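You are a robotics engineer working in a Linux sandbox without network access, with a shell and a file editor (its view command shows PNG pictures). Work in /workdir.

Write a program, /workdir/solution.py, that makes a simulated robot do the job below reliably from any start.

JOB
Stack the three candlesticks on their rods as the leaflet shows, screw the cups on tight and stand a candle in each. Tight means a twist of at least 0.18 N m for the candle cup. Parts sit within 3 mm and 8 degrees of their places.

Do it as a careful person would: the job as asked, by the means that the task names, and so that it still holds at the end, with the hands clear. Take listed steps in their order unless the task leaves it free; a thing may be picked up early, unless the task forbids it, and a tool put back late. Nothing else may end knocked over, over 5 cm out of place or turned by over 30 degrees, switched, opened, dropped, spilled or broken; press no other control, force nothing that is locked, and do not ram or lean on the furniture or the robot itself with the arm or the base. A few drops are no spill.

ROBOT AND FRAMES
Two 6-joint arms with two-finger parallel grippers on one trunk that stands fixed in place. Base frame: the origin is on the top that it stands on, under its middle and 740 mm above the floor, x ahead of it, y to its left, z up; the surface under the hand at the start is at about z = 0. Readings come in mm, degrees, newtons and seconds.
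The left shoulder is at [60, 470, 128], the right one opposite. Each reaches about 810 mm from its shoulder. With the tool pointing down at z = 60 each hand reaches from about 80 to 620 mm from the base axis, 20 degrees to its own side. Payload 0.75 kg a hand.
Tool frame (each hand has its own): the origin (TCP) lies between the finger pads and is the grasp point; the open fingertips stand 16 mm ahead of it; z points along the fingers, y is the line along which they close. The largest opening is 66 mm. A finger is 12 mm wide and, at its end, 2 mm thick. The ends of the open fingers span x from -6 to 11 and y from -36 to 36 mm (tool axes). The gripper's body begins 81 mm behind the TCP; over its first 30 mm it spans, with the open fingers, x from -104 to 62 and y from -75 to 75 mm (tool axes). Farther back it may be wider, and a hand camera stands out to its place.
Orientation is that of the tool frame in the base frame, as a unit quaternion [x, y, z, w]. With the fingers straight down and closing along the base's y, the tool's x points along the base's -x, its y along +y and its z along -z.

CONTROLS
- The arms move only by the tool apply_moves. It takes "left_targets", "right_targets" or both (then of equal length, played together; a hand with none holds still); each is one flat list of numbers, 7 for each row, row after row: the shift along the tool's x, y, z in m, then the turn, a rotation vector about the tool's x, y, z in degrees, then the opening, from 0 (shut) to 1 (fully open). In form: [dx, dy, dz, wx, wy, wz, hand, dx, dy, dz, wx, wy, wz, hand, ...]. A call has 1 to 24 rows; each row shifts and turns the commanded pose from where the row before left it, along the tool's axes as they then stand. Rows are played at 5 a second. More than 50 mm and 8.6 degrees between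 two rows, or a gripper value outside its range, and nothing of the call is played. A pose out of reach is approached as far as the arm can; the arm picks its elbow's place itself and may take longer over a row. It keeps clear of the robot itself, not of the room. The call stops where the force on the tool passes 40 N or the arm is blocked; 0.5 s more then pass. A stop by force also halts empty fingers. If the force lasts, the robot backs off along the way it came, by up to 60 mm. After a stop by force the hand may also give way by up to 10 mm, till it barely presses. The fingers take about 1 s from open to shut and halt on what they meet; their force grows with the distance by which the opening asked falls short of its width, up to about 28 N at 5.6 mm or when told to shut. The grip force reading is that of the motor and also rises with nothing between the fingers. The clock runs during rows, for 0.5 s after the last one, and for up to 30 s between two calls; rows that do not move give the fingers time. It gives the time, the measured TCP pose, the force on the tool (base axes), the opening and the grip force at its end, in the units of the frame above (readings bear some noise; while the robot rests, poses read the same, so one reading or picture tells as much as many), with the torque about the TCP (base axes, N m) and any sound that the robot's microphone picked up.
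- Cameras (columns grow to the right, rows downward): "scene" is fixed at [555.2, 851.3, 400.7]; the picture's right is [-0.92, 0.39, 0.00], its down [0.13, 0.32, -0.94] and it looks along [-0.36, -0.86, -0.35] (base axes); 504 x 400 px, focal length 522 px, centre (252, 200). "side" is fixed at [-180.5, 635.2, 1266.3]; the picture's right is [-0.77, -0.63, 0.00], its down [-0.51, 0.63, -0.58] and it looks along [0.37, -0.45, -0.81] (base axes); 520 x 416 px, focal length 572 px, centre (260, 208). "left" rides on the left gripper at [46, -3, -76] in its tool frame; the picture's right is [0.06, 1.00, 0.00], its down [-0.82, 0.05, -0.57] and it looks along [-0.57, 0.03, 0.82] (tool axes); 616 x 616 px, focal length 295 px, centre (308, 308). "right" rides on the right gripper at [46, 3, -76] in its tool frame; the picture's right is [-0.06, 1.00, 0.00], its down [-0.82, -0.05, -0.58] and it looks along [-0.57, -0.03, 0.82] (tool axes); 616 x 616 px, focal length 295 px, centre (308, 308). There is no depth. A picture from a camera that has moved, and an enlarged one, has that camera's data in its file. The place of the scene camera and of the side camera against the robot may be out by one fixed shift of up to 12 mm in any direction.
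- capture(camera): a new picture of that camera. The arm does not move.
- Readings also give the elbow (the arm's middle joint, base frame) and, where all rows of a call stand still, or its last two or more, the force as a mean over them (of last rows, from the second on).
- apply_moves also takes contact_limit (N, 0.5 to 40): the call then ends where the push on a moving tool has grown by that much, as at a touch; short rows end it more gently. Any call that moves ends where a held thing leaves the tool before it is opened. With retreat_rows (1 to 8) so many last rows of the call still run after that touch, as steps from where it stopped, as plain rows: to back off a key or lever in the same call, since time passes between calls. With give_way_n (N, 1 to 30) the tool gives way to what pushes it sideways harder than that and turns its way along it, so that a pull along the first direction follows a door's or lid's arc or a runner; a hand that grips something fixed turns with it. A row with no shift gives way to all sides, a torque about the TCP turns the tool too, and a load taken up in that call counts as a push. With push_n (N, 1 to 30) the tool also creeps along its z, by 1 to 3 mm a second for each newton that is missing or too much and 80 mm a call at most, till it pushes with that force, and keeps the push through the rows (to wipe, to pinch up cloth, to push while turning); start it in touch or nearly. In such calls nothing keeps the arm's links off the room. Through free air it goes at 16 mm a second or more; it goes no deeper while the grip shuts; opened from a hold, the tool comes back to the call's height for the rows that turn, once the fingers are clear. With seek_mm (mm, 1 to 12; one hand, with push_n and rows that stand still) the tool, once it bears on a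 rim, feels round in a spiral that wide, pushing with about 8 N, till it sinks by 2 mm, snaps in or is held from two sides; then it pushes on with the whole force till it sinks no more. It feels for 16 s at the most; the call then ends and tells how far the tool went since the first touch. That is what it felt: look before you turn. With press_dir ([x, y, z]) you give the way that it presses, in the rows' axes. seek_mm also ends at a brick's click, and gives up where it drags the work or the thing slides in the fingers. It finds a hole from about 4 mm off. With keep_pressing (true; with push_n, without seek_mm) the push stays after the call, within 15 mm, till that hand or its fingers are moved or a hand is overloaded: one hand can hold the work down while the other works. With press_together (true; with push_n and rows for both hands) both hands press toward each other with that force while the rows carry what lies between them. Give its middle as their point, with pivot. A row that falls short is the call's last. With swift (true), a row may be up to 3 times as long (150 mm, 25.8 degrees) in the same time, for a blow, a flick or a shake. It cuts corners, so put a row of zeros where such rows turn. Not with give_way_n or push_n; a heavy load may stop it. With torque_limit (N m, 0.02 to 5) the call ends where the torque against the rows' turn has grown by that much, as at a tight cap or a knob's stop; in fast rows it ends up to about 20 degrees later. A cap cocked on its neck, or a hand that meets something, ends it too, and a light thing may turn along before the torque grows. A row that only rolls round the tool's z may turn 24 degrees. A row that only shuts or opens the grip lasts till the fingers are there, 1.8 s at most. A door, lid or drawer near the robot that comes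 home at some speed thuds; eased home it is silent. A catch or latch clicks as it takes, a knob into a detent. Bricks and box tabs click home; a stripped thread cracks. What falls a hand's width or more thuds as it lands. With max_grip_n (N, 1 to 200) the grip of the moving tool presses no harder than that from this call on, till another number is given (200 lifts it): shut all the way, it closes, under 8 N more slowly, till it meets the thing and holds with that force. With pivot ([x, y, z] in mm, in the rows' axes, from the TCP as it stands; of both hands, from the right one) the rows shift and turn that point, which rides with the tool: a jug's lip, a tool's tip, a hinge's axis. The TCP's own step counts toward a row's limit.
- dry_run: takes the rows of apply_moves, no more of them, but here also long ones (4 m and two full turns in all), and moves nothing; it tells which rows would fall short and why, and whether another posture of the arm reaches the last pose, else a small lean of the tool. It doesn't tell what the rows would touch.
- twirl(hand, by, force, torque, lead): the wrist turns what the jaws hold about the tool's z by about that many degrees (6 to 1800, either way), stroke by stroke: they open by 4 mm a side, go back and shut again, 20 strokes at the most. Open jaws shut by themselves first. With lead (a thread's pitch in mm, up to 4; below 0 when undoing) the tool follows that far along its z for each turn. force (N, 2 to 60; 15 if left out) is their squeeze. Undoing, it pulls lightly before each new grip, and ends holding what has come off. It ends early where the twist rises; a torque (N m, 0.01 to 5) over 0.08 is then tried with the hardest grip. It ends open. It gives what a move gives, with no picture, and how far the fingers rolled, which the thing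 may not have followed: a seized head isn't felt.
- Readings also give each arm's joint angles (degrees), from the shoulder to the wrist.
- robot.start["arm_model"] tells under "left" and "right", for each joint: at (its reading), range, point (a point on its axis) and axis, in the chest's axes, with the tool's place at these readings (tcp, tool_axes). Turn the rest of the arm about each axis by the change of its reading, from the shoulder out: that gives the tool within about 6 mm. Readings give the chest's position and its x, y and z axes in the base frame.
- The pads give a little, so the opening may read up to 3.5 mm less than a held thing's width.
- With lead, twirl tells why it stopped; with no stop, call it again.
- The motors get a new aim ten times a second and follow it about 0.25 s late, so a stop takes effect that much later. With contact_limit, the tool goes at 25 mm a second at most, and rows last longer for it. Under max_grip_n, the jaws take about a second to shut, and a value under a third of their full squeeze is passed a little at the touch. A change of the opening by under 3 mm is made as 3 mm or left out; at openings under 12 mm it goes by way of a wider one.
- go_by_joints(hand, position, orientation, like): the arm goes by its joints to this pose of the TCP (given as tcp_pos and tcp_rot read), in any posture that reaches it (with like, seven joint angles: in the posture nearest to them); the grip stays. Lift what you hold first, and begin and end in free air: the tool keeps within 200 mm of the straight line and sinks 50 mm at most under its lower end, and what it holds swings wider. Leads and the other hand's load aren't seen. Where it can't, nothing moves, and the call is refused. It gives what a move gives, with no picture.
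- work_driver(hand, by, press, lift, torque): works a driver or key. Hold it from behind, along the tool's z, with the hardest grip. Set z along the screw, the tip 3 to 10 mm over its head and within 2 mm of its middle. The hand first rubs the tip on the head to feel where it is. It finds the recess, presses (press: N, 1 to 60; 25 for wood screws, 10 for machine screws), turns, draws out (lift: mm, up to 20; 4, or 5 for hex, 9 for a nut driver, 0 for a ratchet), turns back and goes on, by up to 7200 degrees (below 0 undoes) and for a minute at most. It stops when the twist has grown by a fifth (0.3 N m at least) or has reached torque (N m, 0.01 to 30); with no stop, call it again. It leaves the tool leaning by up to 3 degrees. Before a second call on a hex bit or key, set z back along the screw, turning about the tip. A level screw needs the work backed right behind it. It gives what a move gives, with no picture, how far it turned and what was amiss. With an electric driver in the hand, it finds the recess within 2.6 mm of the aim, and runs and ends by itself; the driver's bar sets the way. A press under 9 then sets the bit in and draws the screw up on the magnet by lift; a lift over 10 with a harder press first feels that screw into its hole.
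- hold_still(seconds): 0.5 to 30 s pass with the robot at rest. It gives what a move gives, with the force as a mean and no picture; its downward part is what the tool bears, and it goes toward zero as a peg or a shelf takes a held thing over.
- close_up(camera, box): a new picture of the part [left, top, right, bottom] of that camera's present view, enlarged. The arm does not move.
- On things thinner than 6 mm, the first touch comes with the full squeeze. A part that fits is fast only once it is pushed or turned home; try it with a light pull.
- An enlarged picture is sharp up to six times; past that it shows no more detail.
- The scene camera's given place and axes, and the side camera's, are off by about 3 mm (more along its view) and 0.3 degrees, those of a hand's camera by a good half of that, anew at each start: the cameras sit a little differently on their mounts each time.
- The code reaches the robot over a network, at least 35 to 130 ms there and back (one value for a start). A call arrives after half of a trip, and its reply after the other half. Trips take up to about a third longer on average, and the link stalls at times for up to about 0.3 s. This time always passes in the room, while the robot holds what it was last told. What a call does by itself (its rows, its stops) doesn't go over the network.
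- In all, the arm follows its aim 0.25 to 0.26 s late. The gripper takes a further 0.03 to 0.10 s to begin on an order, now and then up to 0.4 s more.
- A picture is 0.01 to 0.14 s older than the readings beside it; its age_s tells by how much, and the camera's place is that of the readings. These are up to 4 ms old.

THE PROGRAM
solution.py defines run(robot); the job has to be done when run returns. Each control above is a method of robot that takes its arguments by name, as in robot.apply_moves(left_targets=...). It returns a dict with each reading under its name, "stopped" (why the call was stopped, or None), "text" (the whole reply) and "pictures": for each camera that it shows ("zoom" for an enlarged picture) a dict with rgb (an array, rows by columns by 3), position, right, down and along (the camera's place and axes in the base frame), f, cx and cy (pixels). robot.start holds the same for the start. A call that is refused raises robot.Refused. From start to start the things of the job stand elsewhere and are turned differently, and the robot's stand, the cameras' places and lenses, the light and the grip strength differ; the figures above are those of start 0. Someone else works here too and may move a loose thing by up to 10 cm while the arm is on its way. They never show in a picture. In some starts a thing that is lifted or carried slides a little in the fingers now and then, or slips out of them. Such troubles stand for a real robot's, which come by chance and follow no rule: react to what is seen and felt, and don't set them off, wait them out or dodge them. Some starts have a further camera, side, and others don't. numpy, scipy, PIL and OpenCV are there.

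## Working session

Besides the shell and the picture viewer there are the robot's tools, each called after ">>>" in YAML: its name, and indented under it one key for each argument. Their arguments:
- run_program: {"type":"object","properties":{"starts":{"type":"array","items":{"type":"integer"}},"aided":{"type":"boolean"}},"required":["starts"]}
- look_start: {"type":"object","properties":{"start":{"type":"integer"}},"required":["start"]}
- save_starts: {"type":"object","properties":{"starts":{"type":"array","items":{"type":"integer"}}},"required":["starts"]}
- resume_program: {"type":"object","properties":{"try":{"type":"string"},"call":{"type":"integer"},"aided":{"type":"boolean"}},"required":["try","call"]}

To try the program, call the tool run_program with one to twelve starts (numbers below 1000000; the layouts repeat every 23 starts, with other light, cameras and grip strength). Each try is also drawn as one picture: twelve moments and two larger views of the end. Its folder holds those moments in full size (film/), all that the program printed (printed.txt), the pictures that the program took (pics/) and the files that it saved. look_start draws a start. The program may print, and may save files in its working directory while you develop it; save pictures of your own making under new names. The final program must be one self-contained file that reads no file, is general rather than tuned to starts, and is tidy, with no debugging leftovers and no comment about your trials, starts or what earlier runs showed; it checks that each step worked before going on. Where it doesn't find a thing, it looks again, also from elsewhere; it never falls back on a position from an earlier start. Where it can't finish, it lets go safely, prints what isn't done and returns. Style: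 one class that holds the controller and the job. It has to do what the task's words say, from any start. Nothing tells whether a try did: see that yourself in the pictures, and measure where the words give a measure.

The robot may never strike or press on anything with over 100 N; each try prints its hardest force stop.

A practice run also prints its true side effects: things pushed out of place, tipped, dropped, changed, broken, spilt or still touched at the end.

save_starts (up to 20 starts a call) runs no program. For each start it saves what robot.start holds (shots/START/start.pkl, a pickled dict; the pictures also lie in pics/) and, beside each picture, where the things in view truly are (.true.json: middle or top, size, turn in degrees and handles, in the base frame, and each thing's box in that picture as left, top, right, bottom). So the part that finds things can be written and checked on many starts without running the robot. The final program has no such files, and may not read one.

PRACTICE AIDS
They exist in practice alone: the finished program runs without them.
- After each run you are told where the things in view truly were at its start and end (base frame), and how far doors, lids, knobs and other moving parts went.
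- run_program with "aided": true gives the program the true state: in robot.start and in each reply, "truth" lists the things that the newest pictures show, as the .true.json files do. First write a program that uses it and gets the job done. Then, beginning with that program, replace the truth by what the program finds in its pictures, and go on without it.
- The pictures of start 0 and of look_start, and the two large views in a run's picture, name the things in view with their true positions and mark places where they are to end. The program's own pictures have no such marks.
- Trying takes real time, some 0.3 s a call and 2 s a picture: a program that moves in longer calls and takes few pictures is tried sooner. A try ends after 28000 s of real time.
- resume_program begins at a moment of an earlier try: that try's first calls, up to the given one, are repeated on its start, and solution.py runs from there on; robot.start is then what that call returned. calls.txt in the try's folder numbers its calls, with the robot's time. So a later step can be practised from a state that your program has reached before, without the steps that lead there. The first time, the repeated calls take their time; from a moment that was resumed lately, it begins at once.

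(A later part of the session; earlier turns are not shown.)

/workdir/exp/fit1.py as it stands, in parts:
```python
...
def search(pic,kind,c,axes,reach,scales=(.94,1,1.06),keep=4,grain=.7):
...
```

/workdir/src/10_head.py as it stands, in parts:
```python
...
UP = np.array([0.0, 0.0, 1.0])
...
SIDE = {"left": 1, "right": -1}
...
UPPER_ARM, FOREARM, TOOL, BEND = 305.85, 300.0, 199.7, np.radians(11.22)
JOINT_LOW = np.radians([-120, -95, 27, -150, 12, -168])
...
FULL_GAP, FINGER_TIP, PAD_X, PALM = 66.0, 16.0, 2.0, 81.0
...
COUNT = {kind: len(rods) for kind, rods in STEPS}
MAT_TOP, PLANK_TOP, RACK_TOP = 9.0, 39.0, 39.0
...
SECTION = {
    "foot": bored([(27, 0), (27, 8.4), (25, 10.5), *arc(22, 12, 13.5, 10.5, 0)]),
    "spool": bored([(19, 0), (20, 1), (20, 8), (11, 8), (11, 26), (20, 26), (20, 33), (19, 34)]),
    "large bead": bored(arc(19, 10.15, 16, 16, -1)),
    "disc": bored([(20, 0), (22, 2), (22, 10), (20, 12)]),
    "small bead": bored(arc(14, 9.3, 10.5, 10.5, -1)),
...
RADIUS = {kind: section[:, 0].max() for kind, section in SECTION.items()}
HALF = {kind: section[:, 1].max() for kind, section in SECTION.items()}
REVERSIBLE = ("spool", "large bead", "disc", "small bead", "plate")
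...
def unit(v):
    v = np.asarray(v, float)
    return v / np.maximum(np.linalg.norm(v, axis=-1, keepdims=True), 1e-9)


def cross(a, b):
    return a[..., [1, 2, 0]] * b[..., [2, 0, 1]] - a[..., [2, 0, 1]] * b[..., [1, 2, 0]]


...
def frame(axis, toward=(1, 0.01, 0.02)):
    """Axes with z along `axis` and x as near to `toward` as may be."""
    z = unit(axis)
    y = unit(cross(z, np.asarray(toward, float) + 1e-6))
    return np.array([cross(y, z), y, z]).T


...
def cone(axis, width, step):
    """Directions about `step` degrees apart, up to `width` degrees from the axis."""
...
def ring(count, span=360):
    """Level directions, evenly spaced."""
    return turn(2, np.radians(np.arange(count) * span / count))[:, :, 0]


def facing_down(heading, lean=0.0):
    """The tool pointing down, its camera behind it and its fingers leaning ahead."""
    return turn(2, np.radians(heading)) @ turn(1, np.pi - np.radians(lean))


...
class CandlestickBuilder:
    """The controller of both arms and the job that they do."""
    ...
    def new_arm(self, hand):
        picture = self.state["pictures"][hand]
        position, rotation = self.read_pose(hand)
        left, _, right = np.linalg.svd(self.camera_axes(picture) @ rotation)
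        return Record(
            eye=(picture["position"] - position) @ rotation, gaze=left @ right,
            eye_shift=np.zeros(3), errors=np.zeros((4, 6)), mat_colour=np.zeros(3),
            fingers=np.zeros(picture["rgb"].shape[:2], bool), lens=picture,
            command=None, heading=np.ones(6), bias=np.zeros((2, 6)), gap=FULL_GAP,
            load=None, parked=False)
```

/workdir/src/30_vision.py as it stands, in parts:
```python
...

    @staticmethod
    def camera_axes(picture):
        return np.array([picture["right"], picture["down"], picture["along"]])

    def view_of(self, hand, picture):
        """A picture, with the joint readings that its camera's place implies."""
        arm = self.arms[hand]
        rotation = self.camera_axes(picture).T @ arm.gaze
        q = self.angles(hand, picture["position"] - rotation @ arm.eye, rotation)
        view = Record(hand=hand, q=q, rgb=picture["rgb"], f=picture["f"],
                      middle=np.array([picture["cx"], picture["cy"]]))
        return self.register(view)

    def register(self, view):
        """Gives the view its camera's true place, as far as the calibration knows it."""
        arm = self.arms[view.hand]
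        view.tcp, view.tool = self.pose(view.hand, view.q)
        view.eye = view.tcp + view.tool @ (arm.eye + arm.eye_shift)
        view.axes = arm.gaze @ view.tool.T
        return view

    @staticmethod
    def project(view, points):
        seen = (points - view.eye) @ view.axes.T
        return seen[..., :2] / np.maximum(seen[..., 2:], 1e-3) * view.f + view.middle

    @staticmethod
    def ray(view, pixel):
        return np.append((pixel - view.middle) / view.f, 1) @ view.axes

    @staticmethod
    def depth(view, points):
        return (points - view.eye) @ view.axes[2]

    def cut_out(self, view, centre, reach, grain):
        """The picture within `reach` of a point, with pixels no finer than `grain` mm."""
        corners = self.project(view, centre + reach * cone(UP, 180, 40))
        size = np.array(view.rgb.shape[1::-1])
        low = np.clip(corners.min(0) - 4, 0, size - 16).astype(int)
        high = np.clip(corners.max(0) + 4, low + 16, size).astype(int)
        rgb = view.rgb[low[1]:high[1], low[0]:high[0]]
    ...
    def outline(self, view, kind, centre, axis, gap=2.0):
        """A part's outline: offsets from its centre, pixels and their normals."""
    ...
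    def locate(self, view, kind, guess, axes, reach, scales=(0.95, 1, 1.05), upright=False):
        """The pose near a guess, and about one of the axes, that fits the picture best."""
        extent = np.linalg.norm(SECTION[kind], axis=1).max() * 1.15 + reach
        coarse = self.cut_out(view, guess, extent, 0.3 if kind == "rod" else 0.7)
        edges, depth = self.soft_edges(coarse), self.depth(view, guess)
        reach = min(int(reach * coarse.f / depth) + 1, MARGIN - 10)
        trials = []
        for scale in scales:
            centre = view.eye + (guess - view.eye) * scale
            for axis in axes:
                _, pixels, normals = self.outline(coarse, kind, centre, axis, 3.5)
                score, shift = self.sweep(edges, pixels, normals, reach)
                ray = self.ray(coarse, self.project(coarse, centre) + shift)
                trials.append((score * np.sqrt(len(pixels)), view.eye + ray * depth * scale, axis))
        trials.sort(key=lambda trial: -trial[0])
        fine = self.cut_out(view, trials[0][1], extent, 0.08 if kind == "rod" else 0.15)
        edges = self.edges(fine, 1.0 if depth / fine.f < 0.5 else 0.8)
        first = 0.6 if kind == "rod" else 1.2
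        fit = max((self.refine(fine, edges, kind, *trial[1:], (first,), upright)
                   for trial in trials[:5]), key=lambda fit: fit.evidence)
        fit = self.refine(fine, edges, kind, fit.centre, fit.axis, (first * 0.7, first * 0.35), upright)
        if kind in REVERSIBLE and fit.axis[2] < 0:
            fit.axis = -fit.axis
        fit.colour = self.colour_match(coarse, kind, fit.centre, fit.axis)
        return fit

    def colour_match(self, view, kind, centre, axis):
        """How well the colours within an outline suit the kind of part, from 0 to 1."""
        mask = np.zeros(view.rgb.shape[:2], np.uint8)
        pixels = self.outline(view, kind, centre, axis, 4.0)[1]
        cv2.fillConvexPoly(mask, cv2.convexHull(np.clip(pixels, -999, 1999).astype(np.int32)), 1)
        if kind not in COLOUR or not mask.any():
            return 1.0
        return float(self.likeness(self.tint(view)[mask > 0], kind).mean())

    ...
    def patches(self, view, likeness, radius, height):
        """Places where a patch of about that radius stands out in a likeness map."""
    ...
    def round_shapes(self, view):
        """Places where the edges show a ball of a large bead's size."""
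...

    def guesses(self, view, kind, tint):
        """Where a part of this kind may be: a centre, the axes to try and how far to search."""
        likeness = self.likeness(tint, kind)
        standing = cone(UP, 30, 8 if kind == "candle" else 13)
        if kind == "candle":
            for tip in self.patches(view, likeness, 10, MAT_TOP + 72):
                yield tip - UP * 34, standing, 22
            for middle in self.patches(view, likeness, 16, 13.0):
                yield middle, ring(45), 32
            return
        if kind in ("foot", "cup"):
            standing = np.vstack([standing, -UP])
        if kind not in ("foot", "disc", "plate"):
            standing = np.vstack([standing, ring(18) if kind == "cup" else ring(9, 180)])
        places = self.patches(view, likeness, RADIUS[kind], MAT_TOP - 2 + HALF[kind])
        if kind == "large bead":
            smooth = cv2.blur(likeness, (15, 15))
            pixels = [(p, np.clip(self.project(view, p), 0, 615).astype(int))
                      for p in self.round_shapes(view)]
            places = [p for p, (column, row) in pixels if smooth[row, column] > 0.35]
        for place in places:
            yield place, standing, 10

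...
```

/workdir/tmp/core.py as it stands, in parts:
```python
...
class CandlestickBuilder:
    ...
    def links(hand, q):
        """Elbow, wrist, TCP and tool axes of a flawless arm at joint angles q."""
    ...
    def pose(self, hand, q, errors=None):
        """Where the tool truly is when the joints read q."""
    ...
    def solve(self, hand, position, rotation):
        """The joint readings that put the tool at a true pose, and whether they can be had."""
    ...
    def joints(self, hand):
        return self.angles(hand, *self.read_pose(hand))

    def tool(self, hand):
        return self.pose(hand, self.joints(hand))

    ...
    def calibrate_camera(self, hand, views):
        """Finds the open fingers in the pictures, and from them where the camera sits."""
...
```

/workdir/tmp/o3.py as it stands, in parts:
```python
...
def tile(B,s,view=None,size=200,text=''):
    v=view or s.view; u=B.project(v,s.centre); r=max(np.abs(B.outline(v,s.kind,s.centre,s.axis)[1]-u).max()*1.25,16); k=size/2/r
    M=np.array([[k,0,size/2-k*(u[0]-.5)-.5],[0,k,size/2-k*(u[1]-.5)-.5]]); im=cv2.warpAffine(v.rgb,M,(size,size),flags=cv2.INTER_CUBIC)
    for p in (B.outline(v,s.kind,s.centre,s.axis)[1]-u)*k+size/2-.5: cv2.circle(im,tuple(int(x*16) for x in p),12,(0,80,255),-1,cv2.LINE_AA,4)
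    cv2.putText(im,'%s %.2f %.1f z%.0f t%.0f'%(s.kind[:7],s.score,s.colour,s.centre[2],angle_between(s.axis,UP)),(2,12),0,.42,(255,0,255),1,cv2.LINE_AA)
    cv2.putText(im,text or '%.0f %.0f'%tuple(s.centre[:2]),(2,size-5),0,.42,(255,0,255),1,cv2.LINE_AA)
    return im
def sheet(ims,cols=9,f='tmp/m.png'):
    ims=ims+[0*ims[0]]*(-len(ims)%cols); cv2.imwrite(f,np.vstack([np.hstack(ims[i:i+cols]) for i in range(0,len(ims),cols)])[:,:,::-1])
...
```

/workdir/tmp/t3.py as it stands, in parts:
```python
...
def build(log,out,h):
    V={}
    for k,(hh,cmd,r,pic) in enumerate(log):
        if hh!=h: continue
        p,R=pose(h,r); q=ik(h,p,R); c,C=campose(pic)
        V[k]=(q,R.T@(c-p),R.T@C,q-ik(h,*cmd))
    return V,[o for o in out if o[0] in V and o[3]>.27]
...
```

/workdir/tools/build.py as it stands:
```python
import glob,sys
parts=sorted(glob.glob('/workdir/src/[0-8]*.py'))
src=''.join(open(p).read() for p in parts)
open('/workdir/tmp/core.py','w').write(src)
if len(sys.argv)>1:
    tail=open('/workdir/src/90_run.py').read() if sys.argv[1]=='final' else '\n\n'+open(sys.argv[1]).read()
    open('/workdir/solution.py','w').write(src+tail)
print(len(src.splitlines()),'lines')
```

View /workdir/tmp/m.png

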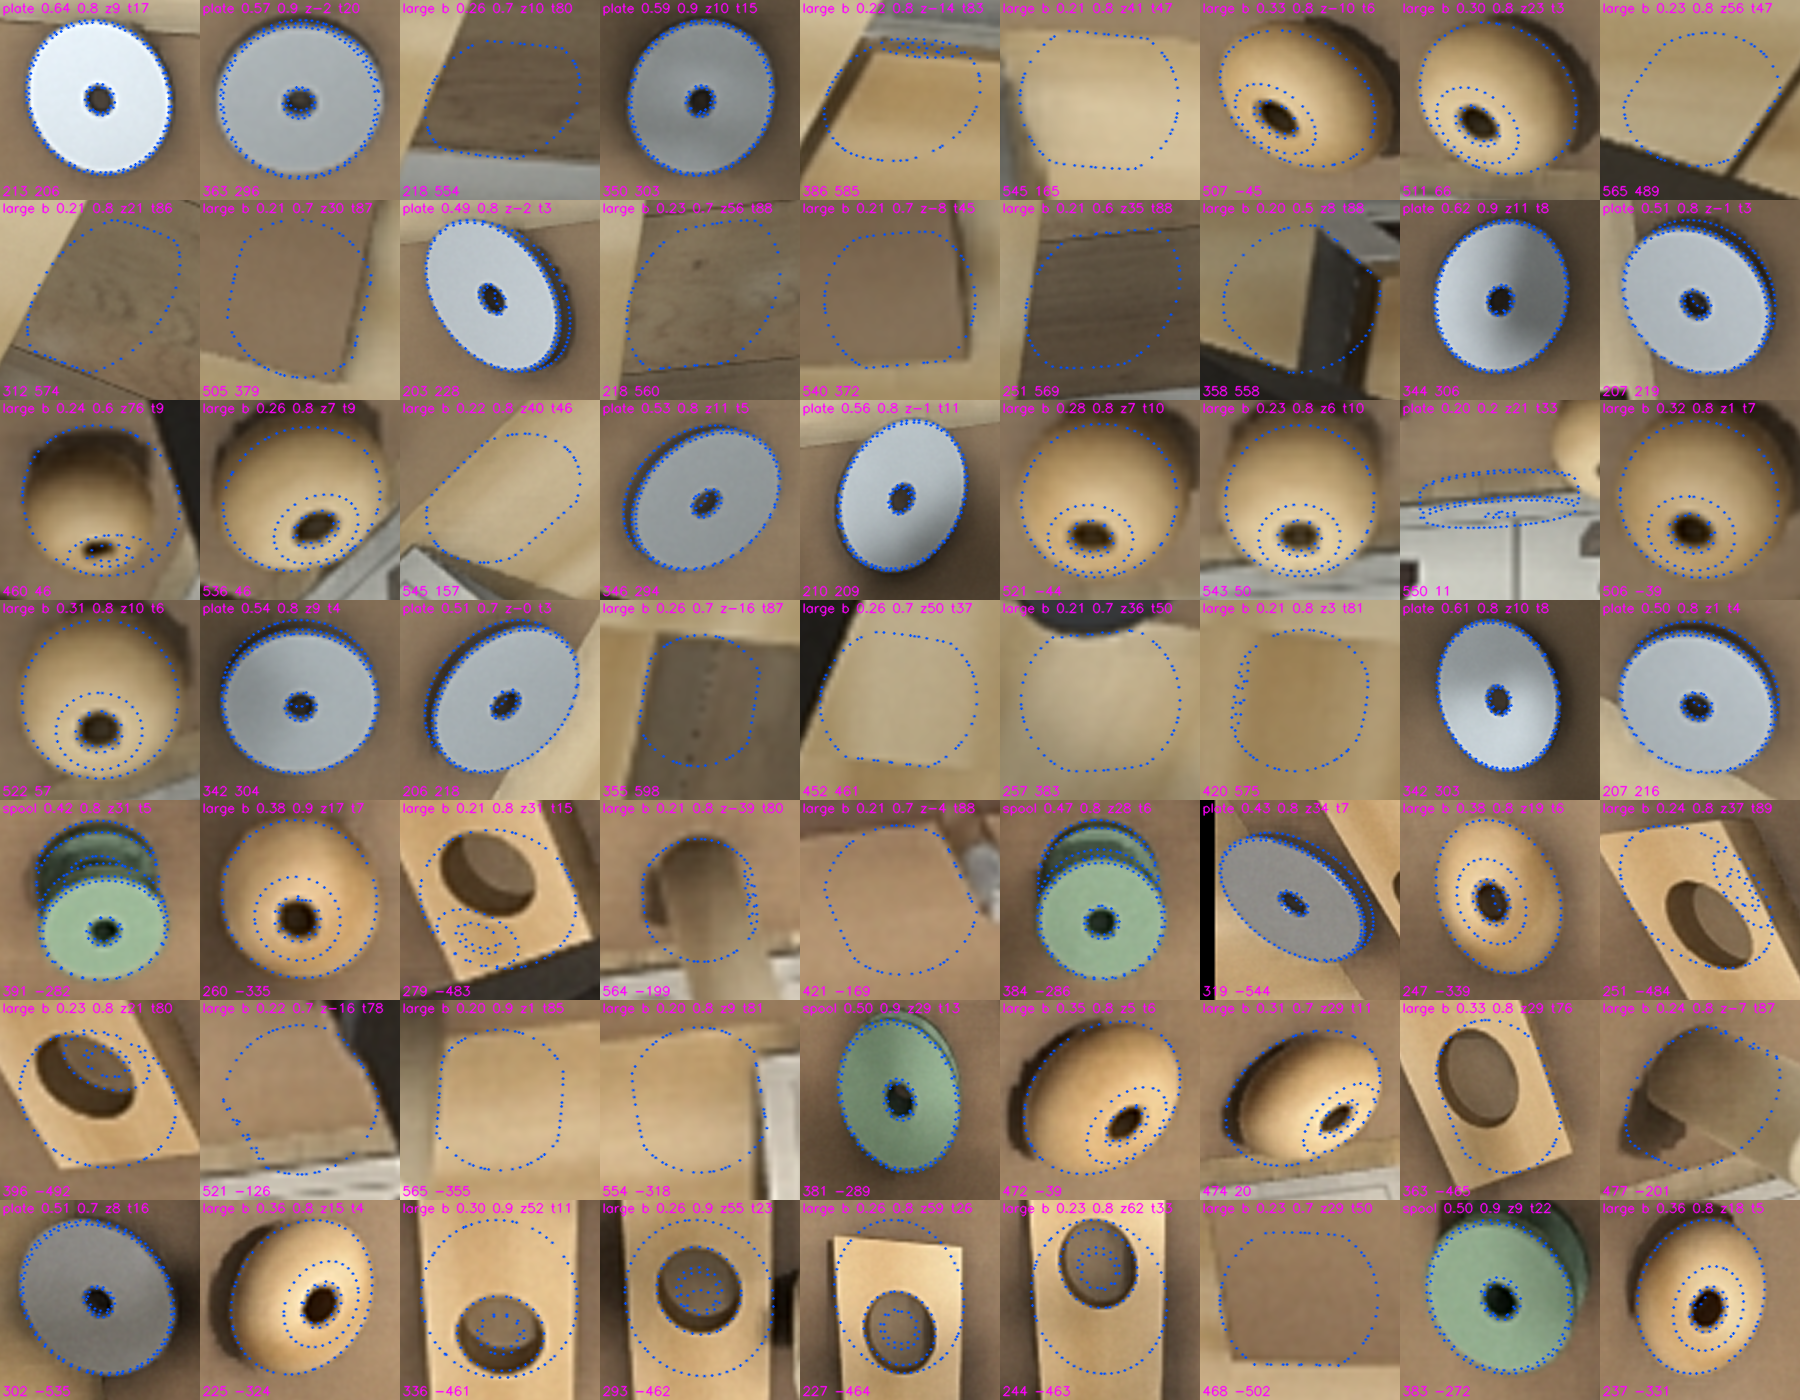

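```bash
cd /workdir
cat > src/25_motion.py <<'E'

    # ---- Moving the soft joints ----------------------------------------------------------

    @staticmethod
    def lag(q, heading):
        """How far the joints rest from their command, by their load and the way they moved."""
        elbow = UPPER_ARM * np.sin(q[1] + BEND)
        lean = np.sin(q[1] + q[2] + q[4])
        load = (2.46 * elbow + 1.5 * FOREARM * np.sin(q[1] + q[2]) + 77 * lean) / 100
        sag = np.array([0, 0.135 + 0.1425 * load, 0.35, 0, 0.6 * lean, 0])
        play = np.array([0.15, 0.485 + 0.0625 * load, 0.38, 0.12, 0.22, 0.25])
        return np.radians(sag - play * heading)

    def step_sizes(self, hand, path):
        """The length of each step of a joint path, as a share of the longest row."""
        position, rotation = self.links(hand, path)[2:]
        turns = Rotation.from_matrix(np.swapaxes(rotation[:-1], 1, 2) @ rotation[1:]).magnitude()
        shifts = np.linalg.norm(np.diff(position, axis=0), axis=1)
        return np.maximum(shifts / 48, np.degrees(turns) / 8.2)

    def paced(self, hand, corners, speed, ease=True):
        """A joint path through the corners, in steps of at most `speed` rows."""
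        path = np.vstack([np.linspace(a, b, 8, endpoint=False)
                          for a, b in zip(corners, corners[1:])] + [corners[-1]])
        run = np.r_[0, np.cumsum(self.step_sizes(hand, path) + 1e-9)]
        count = np.arange(1, int(run[-1] / speed) + (4 if ease else 2))
        pace = np.minimum(np.minimum(count, count[::-1] * 0.75), 3) if ease else count * 0 + 1.0
        marks = np.cumsum(pace) / pace.sum() * run[-1]
        return np.array([np.interp(marks, run, column) for column in path.T]).T

    def play(self, hand, commands, **options):
        """Sends commanded joint angles as rows; gives the reason if the robot stopped."""
        arm = self.arms[hand]
        commands = np.vstack([arm.command, commands])
        counts = np.ceil(self.step_sizes(hand, commands) * 1.02 + 1e-6).astype(int)
        commands = np.vstack([arm.command] + [np.linspace(a, b, count + 1)[1:] for a, b, count
                                              in zip(commands, commands[1:], counts)])
        position, rotation = self.links(hand, commands)[2:]
        back = np.swapaxes(rotation[:-1], 1, 2)
        rows = np.c_[np.einsum("nij,nj->ni", back, np.diff(position, axis=0)) / 1000,
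                     Rotation.from_matrix(back @ rotation[1:]).as_rotvec(degrees=True),
                     np.full(len(back), arm.gap / FULL_GAP)]
        arm.parked, arm.command = False, commands[-1]
        for first in range(0, len(rows), 24):
            targets = {hand + "_targets": rows[first:first + 24].ravel().tolist()}
            self.state = self.robot.apply_moves(**targets, **options)
            if self.state["stopped"]:
                arm.command, arm.synced = self.joints(hand), False
                return self.state["stopped"]
        return None

    def drive(self, hand, corners, speed=0.8, free=True, **options):
        """Takes the joints through the corners, making up for their sag and their play.

        In free air, what is left over at the end corrects the next move in the same direction.
        """
        arm, start, joint = self.arms[hand], self.joints(hand), np.arange(6)
        if np.abs(corners[-1] - start).max() > 0.3:
            arm.bias *= 0.3
        farthest, commands = start, []
        for q in self.paced(hand, [start, *corners], speed):
            ahead = (q - farthest) * arm.heading
            arm.heading = np.where(ahead < -0.0007, -arm.heading, arm.heading)
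            farthest = np.where((ahead > 0) | (ahead < -0.0007), q, farthest)
            commands.append(q - self.lag(q, arm.heading) - arm.bias[1 * (arm.heading > 0), joint])
        stopped = self.play(hand, commands + commands[-1:], **options)
        if free and not stopped:
            miss = np.clip(self.joints(hand) - corners[-1], -0.02, 0.02)
            arm.bias[1 * (arm.heading > 0), joint] += miss
        return stopped

    def line(self, hand, position, rotation=None, speed=0.4, **options):
        """Moves the tool straight to a true pose."""
        start, facing = self.tool(hand)
        turned = Rotation.from_matrix((facing if rotation is None else rotation) @ facing.T)
        shares = np.linspace(0, 1, int(np.linalg.norm(position - start) / 10) + 2)[1:, None]
        facings = Rotation.from_rotvec(shares * turned.as_rotvec()).as_matrix() @ facing
        corners = self.solve(hand, start + shares * (position - start), facings)[0]
        corners[:, 2] = np.maximum(corners[:, 2], JOINT_LOW[2] - 0.1)
        return self.drive(hand, list(corners), speed, **options)

    def sync(self, hand):
        """Makes the commanded pose known again, in free air."""
        arm, q = self.arms[hand], self.joints(hand)
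        arm.command = q - self.lag(q, 0)
        position, rotation = self.links(hand, arm.command)[2:]
        try:
            self.state = self.robot.go_by_joints(
                hand=hand, position=position.tolist(), like=self.state[hand + "_joint angles"],
                orientation=Rotation.from_matrix(rotation).as_quat().tolist())
            arm.synced = not self.state["stopped"]
        except self.robot.Refused:
            arm.command = q
        arm.bias[:] = 0

    def set_gap(self, hand, gap):
        """Opens or shuts the fingers and waits for them."""
        arm = self.arms[hand]
        arm.gap = min(gap, FULL_GAP)
        self.play(hand, [arm.command] * 2)
E
python - <<'E'
p='/workdir/src/10_head.py'; s=open(p).read()
s=s.replace("command=None, heading","command=None, synced=False, heading")
open(p,'w').write(s)
p='/workdir/src/30_vision.py'; s=open(p).read()
s=s.replace('''    def register(self, view):''','''    def capture(self, hand):
        return self.view_of(hand, self.robot.capture(camera=hand)["pictures"][hand])

    def enlarge(self, hand, centre, reach):
        """An enlarged picture of all within `reach` of a point; None if that is out of view."""
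        lens = self.view_of(hand, self.arms[hand].lens)
        lens.q = self.joints(hand)
        size = lens.rgb.shape[0]
        middle = self.project(self.register(lens), centre)
        if self.depth(lens, centre) < 40 or middle.min() < 0 or middle.max() > size:
            return None
        rim = self.project(lens, centre + reach * ring(12) @ frame(centre - lens.eye).T)
        side = int(np.clip(np.ptp(rim, axis=0).max(), size / 6 + 1, size))
        corner = np.clip((rim.min(0) + rim.max(0) - side) / 2, 0, size - side).astype(int)
        reply = self.robot.close_up(camera=hand, box=[*corner.tolist(), *(corner + side).tolist()])
        return self.view_of(hand, reply["pictures"]["zoom"])

    def register(self, view):''')
s=s.replace('''        fit.colour = self.colour_match(coarse, kind, fit.centre, fit.axis)
        return fit
''','''        fit.colour = self.colour_match(coarse, kind, fit.centre, fit.axis)
        fit.view, fit.seen = view, view.axes @ (fit.centre - view.eye)
        fit.seen_axis = view.axes @ fit.axis
        return fit

    def inspect(self, hand, kind, guess, axes, reach, **options):
        """Takes an enlarged picture of a part and fits its pose; None if it is not there."""
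        view = self.enlarge(hand, guess, np.linalg.norm(SECTION[kind], axis=1).max() + reach)
        fit = view and self.locate(view, kind, guess, axes, reach, **options)
        return fit if fit and fit.score > 0.2 and fit.colour > 0.15 else None
''')
a=s.index('    def guesses(')
s=s[:a]+'''    @staticmethod
    def postures(kind):
        """The axes about which a loose part of this kind can rest."""
        if kind == "candle":
            return np.vstack([cone(UP, 30, 8), ring(45)])
        axes = [cone(UP, 30, 13)]
        if kind not in REVERSIBLE:
            axes.append(-UP)
        if kind not in ("foot", "disc", "plate"):
            axes.append(ring(18) if kind == "cup" else ring(9, 180))
        return np.vstack(axes)

    def guesses(self, view, kind, tint):
        """Where a part of this kind may be: a centre, the axes to try and how far to search."""
        likeness, axes = self.likeness(tint, kind), self.postures(kind)
        if kind == "candle":
            return ([(tip - UP * 34, axes[axes[:, 2] > 0.5], 22)
                     for tip in self.patches(view, likeness, 10, MAT_TOP + 72)]
                    + [(middle, axes[axes[:, 2] < 0.5], 32)
                       for middle in self.patches(view, likeness, 16, 13.0)])
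        if kind == "large bead":
            smooth = cv2.blur(likeness, (15, 15))
            pixels = [(p, np.clip(self.project(view, p), 0, len(smooth) - 1).astype(int))
                      for p in self.round_shapes(view)]
            return [(p, axes, 6) for p, (column, row) in pixels if smooth[row, column] > 0.35]
        places = self.patches(view, likeness, RADIUS[kind], MAT_TOP - 2 + HALF[kind])
        return [(place, axes, 10) for place in places]

    def in_sight(self, view, fit):
        """The share of a part's outline that is in the picture and clear of the fingers."""
        fingers = self.arms[view.hand].fingers
        pixels = self.outline(view, fit.kind, fit.centre, fit.axis, 4.0)[1]
        inside = ((pixels > 0) & (pixels < fingers.shape[::-1])).all(1)
        column, row = pixels[inside].astype(int).T
        return (~fingers[row, column]).sum() / len(pixels)

    @staticmethod
    def distinct(fits):
        """Of the fits that lie on one line of sight, the best."""
        kept = []
        for fit in sorted(fits, key=lambda fit: -fit.evidence * fit.colour ** 0.5):
            if all(np.linalg.norm(cross(unit(fit.seen), other.seen)) > 16 for other in kept):
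                kept.append(fit)
        return kept

    def spot(self, view, kinds, wanted=lambda point: True):
        """The parts of these kinds in the wide picture just taken, each confirmed enlarged."""
        tint, rough, sure = self.tint(view), [], []
        for kind in kinds:
            for guess, axes, reach in self.guesses(view, kind, tint):
                if 70 < guess[0] < 600 and abs(guess[1]) < 650 and wanted(guess):
                    fit = self.locate(view, kind, guess, axes, reach, (0.95, 1.03))
                    if (fit.score > 0.235 and fit.colour > 0.2 and self.in_sight(view, fit) > 0.8
                            and np.linalg.norm(fit.seen) < 480):
                        rough.append(fit)
        for fit in self.distinct(rough):
            close = self.enlarge(view.hand, fit.centre, HALF[fit.kind] + RADIUS[fit.kind] + 8)
            if close is None:
                continue
            rivals = [other for other in rough if other.evidence > 0.6 * fit.evidence
                      and np.linalg.norm(cross(unit(fit.seen), other.seen)) < 16]
            for rival in {other.kind: other for other in rivals + [fit]}.values():
                axes = np.vstack([rival.axis, self.postures(rival.kind)])
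                sure.append(self.locate(close, rival.kind, rival.centre, axes, 8, (0.97, 1.02)))
        return self.distinct([fit for fit in sure if fit.score > 0.22 and fit.colour > 0.2])
'''
open(p,'w').write(s)
E
cat > exp/e1.py <<'E'
import pickle,time
np.set_printoptions(precision=2,suppress=True,linewidth=200)
SURVEY=[(180,270,300,0,0),(290,250,300,0,8),(400,230,300,0,14),(400,400,280,10,10),(260,420,260,-10,0),(300,300,270,-90,5),(300,120,270,-70,15),(250,100,270,-10,0),(380,120,270,-30,10),(360,200,260,100,5),(330,220,270,-150,0)]
def run(robot):
    cv2.setNumThreads(1)
    B=CandlestickBuilder(robot); LOG=[]; t0=time.time()
    drive=B.drive
    def logged(hand,corners,*a,**k):
        s=drive(hand,corners,*a,**k); arm=B.arms[hand]; LOG.append((hand,corners[-1],B.joints(hand),arm.command,arm.heading.copy(),s,B.state[hand+'_force']))
        if s: print('stop',s)
        return s
    B.drive=logged
    def at(h,x,y,z,yaw,lean): return B.solve(h,np.array([x,y*SIDE[h],z],float),facing_down(yaw*SIDE[h],lean))[0]
    for h in SIDE:
        B.sync(h); p,R=B.tool(h); B.drive(h,[at(h,(p[0]+260)/2,(p[1]*SIDE[h]+470)/2,290,-30,0),at(h,260,470,290,0,0)])
    views=[];S=[]
    for h in SIDE:
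        mine=[]
        for k in (0,2,5,9):
            B.drive(h,[at(h,*SURVEY[k])]); mine.append(B.capture(h))
        B.calibrate_camera(h,mine)
        for v in SURVEY:
            B.drive(h,[at(h,*v)]); view=B.capture(h); views.append(view); S+=B.spot(view,COUNT)
        B.drive(h,[at(h,260,470,290,0,0)])
    print('time',time.time()-t0,time.process_time(),len(S))
    for v in views+[s.view for s in S]:
        if v.rgb.ndim==3: v.rgb=cv2.imencode('.jpg',v.rgb,[cv2.IMWRITE_JPEG_QUALITY,96,cv2.IMWRITE_JPEG_SAMPLING_FACTOR,cv2.IMWRITE_JPEG_SAMPLING_FACTOR_444])[1].ravel()
    pickle.dump((robot.start.get('truth'),B.arms,views,S,LOG),open('log.pkl','wb'))
E
python tools/build.py exp/e1.py; (for i in 1 2 3 4 5 6; do sleep 25; top -b -n1 | head -12 | tail -6; done > tmp/top.txt &) 
```

```text
798 lines
```

>>> run_program:
  starts: [23,28,31,43]
  aided: true

```text
start 23: the program ran to its end; ended at 193 s after 241 calls; force stops 0; side effects: none; picture: runs/010_start23/film.png
truly, at the start (base frame, mm): candlestick plank middle [315.0, -65.0, 97.0], turned -90.0 degrees; bell foot middle [413.0, -530.0, 18.0], turned -44.0 degrees; large bead middle [238.0, -302.0, 25.0], turned 130.0 degrees; turned disc middle [165.0, -74.0, 13.0], turned 90.0 degrees; drip plate middle [304.0, -509.0, 14.0], turned 77.0 degrees; dinner candle middle [309.0, -407.0, 52.0], turned 34.0 degrees; bell foot middle [395.0, 390.0, 20.0], turned -93.0 degrees; turned spool middle [377.0, -256.0, 26.0], turned -154.0 degrees; large bead middle [476.0, -10.0, 25.0], turned 37.0 degrees; turned disc middle [473.0, 149.0, 15.0], turned -55.0 degrees; small bead middle [483.0, 232.0, 20.0], turned 134.0 degrees; drip plate middle [326.0, 306.0, 14.0], turned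 39.0 degrees; dinner candle middle [508.0, -341.0, 52.0], turned -71.0 degrees; bell foot middle [226.0, 31.0, 21.0], turned -3.0 degrees; large bead middle [493.0, 74.0, 25.0], turned -100.0 degrees; turned disc middle [243.0, 363.0, 15.0], turned 11.0 degrees
truly, at the end (base frame, mm): candlestick plank middle [315.0, -65.0, 97.0], turned -90.0 degrees; bell foot middle [413.0, -530.0, 18.0], turned -44.0 degrees; large bead middle [238.0, -302.0, 25.0], turned 130.0 degrees; turned disc middle [165.0, -74.0, 13.0], turned 90.0 degrees; drip plate middle [304.0, -509.0, 14.0], turned 77.0 degrees; dinner candle middle [309.0, -407.0, 52.0], turned 34.0 degrees; bell foot middle [395.0, 390.0, 20.0], turned -93.0 degrees; turned spool middle [377.0, -256.0, 26.0], turned -154.0 degrees; large bead middle [476.0, -10.0, 25.0], turned 37.0 degrees; turned disc middle [473.0, 149.0, 15.0], turned -55.0 degrees; small bead middle [483.0, 232.0, 20.0], turned 134.0 degrees; drip plate middle [326.0, 306.0, 14.0], turned 39.0 degrees; dinner candle middle [508.0, -341.0, 52.0], turned -71.0 degrees; bell foot middle [226.0, 31.0, 21.0], turned -3.0 degrees; large bead middle [493.0, 74.0, 25.0], turned -100.0 degrees; turned disc middle [243.0, 363.0, 15.0], turned 11.0 degrees
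time 240.20302724838257 51.785035339 147

start 28: the program ran to its end; ended at 199 s after 223 calls; force stops 0; side effects: none; picture: runs/010_start28/film.png
truly, at the start (base frame, mm): candlestick plank middle [315.0, -15.0, 97.0], turned -90.0 degrees; bell foot middle [280.0, -475.0, 19.0], turned 38.0 degrees; large bead middle [480.0, -94.0, 25.0], turned 141.0 degrees; turned disc middle [218.0, -151.0, 15.0], turned -7.0 degrees; drip plate middle [468.0, -240.0, 14.0], turned 12.0 degrees; dinner candle middle [301.0, -222.0, 52.0], turned -131.0 degrees; bell foot middle [194.0, 56.0, 21.0], turned -137.0 degrees; turned spool middle [379.0, -476.0, 23.0], turned -150.0 degrees; large bead middle [438.0, 493.0, 16.0], turned -3.0 degrees; turned disc middle [259.0, 389.0, 15.0], turned 103.0 degrees; small bead middle [228.0, 316.0, 20.0], turned 116.0 degrees; drip plate middle [443.0, 42.0, 14.0], turned 36.0 degrees; dinner candle middle [238.0, -248.0, 52.0], turned 15.0 degrees; bell foot middle [173.0, 250.0, 21.0], turned 116.0 degrees; large bead middle [457.0, 368.0, 25.0], turned 46.0 degrees; turned disc middle [178.0, 411.0, 15.0], turned -176.0 degrees
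truly, at the end (base frame, mm): candlestick plank middle [315.0, -15.0, 97.0], turned -90.0 degrees; bell foot middle [280.0, -475.0, 19.0], turned 38.0 degrees; large bead middle [480.0, -94.0, 25.0], turned 141.0 degrees; turned disc middle [218.0, -151.0, 15.0], turned -7.0 degrees; drip plate middle [468.0, -240.0, 14.0], turned 12.0 degrees; dinner candle middle [301.0, -222.0, 52.0], turned -131.0 degrees; bell foot middle [194.0, 56.0, 21.0], turned -137.0 degrees; turned spool middle [379.0, -476.0, 23.0], turned -150.0 degrees; large bead middle [438.0, 493.0, 16.0], turned -3.0 degrees; turned disc middle [259.0, 389.0, 15.0], turned 103.0 degrees; small bead middle [228.0, 316.0, 20.0], turned 116.0 degrees; drip plate middle [443.0, 42.0, 14.0], turned 36.0 degrees; dinner candle middle [238.0, -248.0, 52.0], turned 15.0 degrees; bell foot middle [173.0, 250.0, 21.0], turned 116.0 degrees; large bead middle [457.0, 368.0, 25.0], turned 46.0 degrees; turned disc middle [178.0, 411.0, 15.0], turned -176.0 degrees
time 231.14202737808228 49.440447931 132

start 31: the program ran to its end; ended at 196 s after 246 calls; force stops 0; side effects: none; picture: runs/010_start31/film.png
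truly, at the start (base frame, mm): candlestick plank middle [315.0, -65.0, 97.0], turned -90.0 degrees; bell foot middle [426.0, -274.0, 21.0], turned -77.0 degrees; large bead middle [290.0, -552.0, 18.0], turned -173.0 degrees; turned disc middle [273.0, -383.0, 15.0], turned 38.0 degrees; drip plate middle [200.0, -43.0, 14.0], turned -15.0 degrees; dinner candle middle [116.0, -337.0, 11.0], turned 90.0 degrees; bell foot middle [156.0, 320.0, 18.0], turned -140.0 degrees; turned spool middle [197.0, -494.0, 26.0], turned -48.0 degrees; large bead middle [412.0, 215.0, 25.0], turned 136.0 degrees; turned disc middle [451.0, 98.0, 15.0], turned 107.0 degrees; small bead middle [383.0, 324.0, 20.0], turned -8.0 degrees; drip plate middle [469.0, 365.0, 14.0], turned 53.0 degrees; dinner candle middle [242.0, -192.0, 52.0], turned -158.0 degrees; bell foot middle [157.0, 198.0, 18.0], turned 160.0 degrees; large bead middle [260.0, 125.0, 25.0], turned -176.0 degrees; turned disc middle [321.0, 307.0, 15.0], turned 166.0 degrees
truly, at the end (base frame, mm): candlestick plank middle [315.0, -65.0, 97.0], turned -90.0 degrees; bell foot middle [426.0, -274.0, 21.0], turned -77.0 degrees; large bead middle [290.0, -552.0, 18.0], turned -173.0 degrees; turned disc middle [273.0, -383.0, 15.0], turned 38.0 degrees; drip plate middle [200.0, -43.0, 14.0], turned -15.0 degrees; dinner candle middle [116.0, -337.0, 11.0], turned 90.0 degrees; bell foot middle [156.0, 320.0, 18.0], turned -140.0 degrees; turned spool middle [197.0, -494.0, 26.0], turned -48.0 degrees; large bead middle [412.0, 215.0, 25.0], turned 136.0 degrees; turned disc middle [451.0, 98.0, 15.0], turned 107.0 degrees; small bead middle [383.0, 324.0, 20.0], turned -8.0 degrees; drip plate middle [469.0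, 365.0, 14.0], turned 53.0 degrees; dinner candle middle [242.0, -192.0, 52.0], turned -158.0 degrees; bell foot middle [157.0, 198.0, 18.0], turned 160.0 degrees; large bead middle [260.0, 125.0, 25.0], turned -176.0 degrees; turned disc middle [321.0, 307.0, 15.0], turned 166.0 degrees
time 240.2078619003296 51.40087605 146

start 43: the program ran to its end; ended at 211 s after 226 calls; force stops 0; side effects: none; picture: runs/010_start43/film.png
truly, at the start (base frame, mm): candlestick plank middle [315.0, -15.0, 97.0], turned -90.0 degrees; bell foot middle [209.0, -138.0, 21.0], turned 39.0 degrees; large bead middle [458.0, -350.0, 25.0], turned -21.0 degrees; turned disc middle [205.0, -301.0, 15.0], turned -157.0 degrees; drip plate middle [298.0, -326.0, 14.0], turned -64.0 degrees; dinner candle middle [121.0, -359.0, 11.0], turned -107.0 degrees; bell foot middle [297.0, 442.0, 19.0], turned -158.0 degrees; turned spool middle [492.0, -56.0, 26.0], turned -13.0 degrees; large bead middle [333.0, 170.0, 25.0], turned 173.0 degrees; turned disc middle [514.0, 297.0, 15.0], turned -110.0 degrees; small bead middle [203.0, 382.0, 20.0], turned 16.0 degrees; drip plate middle [460.0, 210.0, 14.0], turned -177.0 degrees; dinner candle middle [291.0, -221.0, 52.0], turned 108.0 degrees; bell foot middle [177.0, 198.0, 21.0], turned 99.0 degrees; large bead middle [126.0, 11.0, 18.0], turned 108.0 degrees; turned disc middle [223.0, 303.0, 15.0], turned -96.0 degrees
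truly, at the end (base frame, mm): candlestick plank middle [315.0, -15.0, 97.0], turned -90.0 degrees; bell foot middle [209.0, -138.0, 21.0], turned 39.0 degrees; large bead middle [458.0, -350.0, 25.0], turned -21.0 degrees; turned disc middle [205.0, -301.0, 15.0], turned -157.0 degrees; drip plate middle [298.0, -326.0, 14.0], turned -64.0 degrees; dinner candle middle [121.0, -359.0, 11.0], turned -107.0 degrees; bell foot middle [297.0, 442.0, 19.0], turned -158.0 degrees; turned spool middle [492.0, -56.0, 26.0], turned -13.0 degrees; large bead middle [333.0, 170.0, 25.0], turned 173.0 degrees; turned disc middle [514.0, 297.0, 15.0], turned -110.0 degrees; small bead middle [203.0, 382.0, 20.0], turned 16.0 degrees; drip plate middle [460.0, 210.0, 14.0], turned -177.0 degrees; dinner candle middle [291.0, -221.0, 52.0], turned 108.0 degrees; bell foot middle [177.0, 198.0, 21.0], turned 99.0 degrees; large bead middle [126.0, 11.0, 18.0], turned 108.0 degrees; turned disc middle [223.0, 303.0, 15.0], turned -96.0 degrees
time 236.0489146709442 49.502060364 133
```

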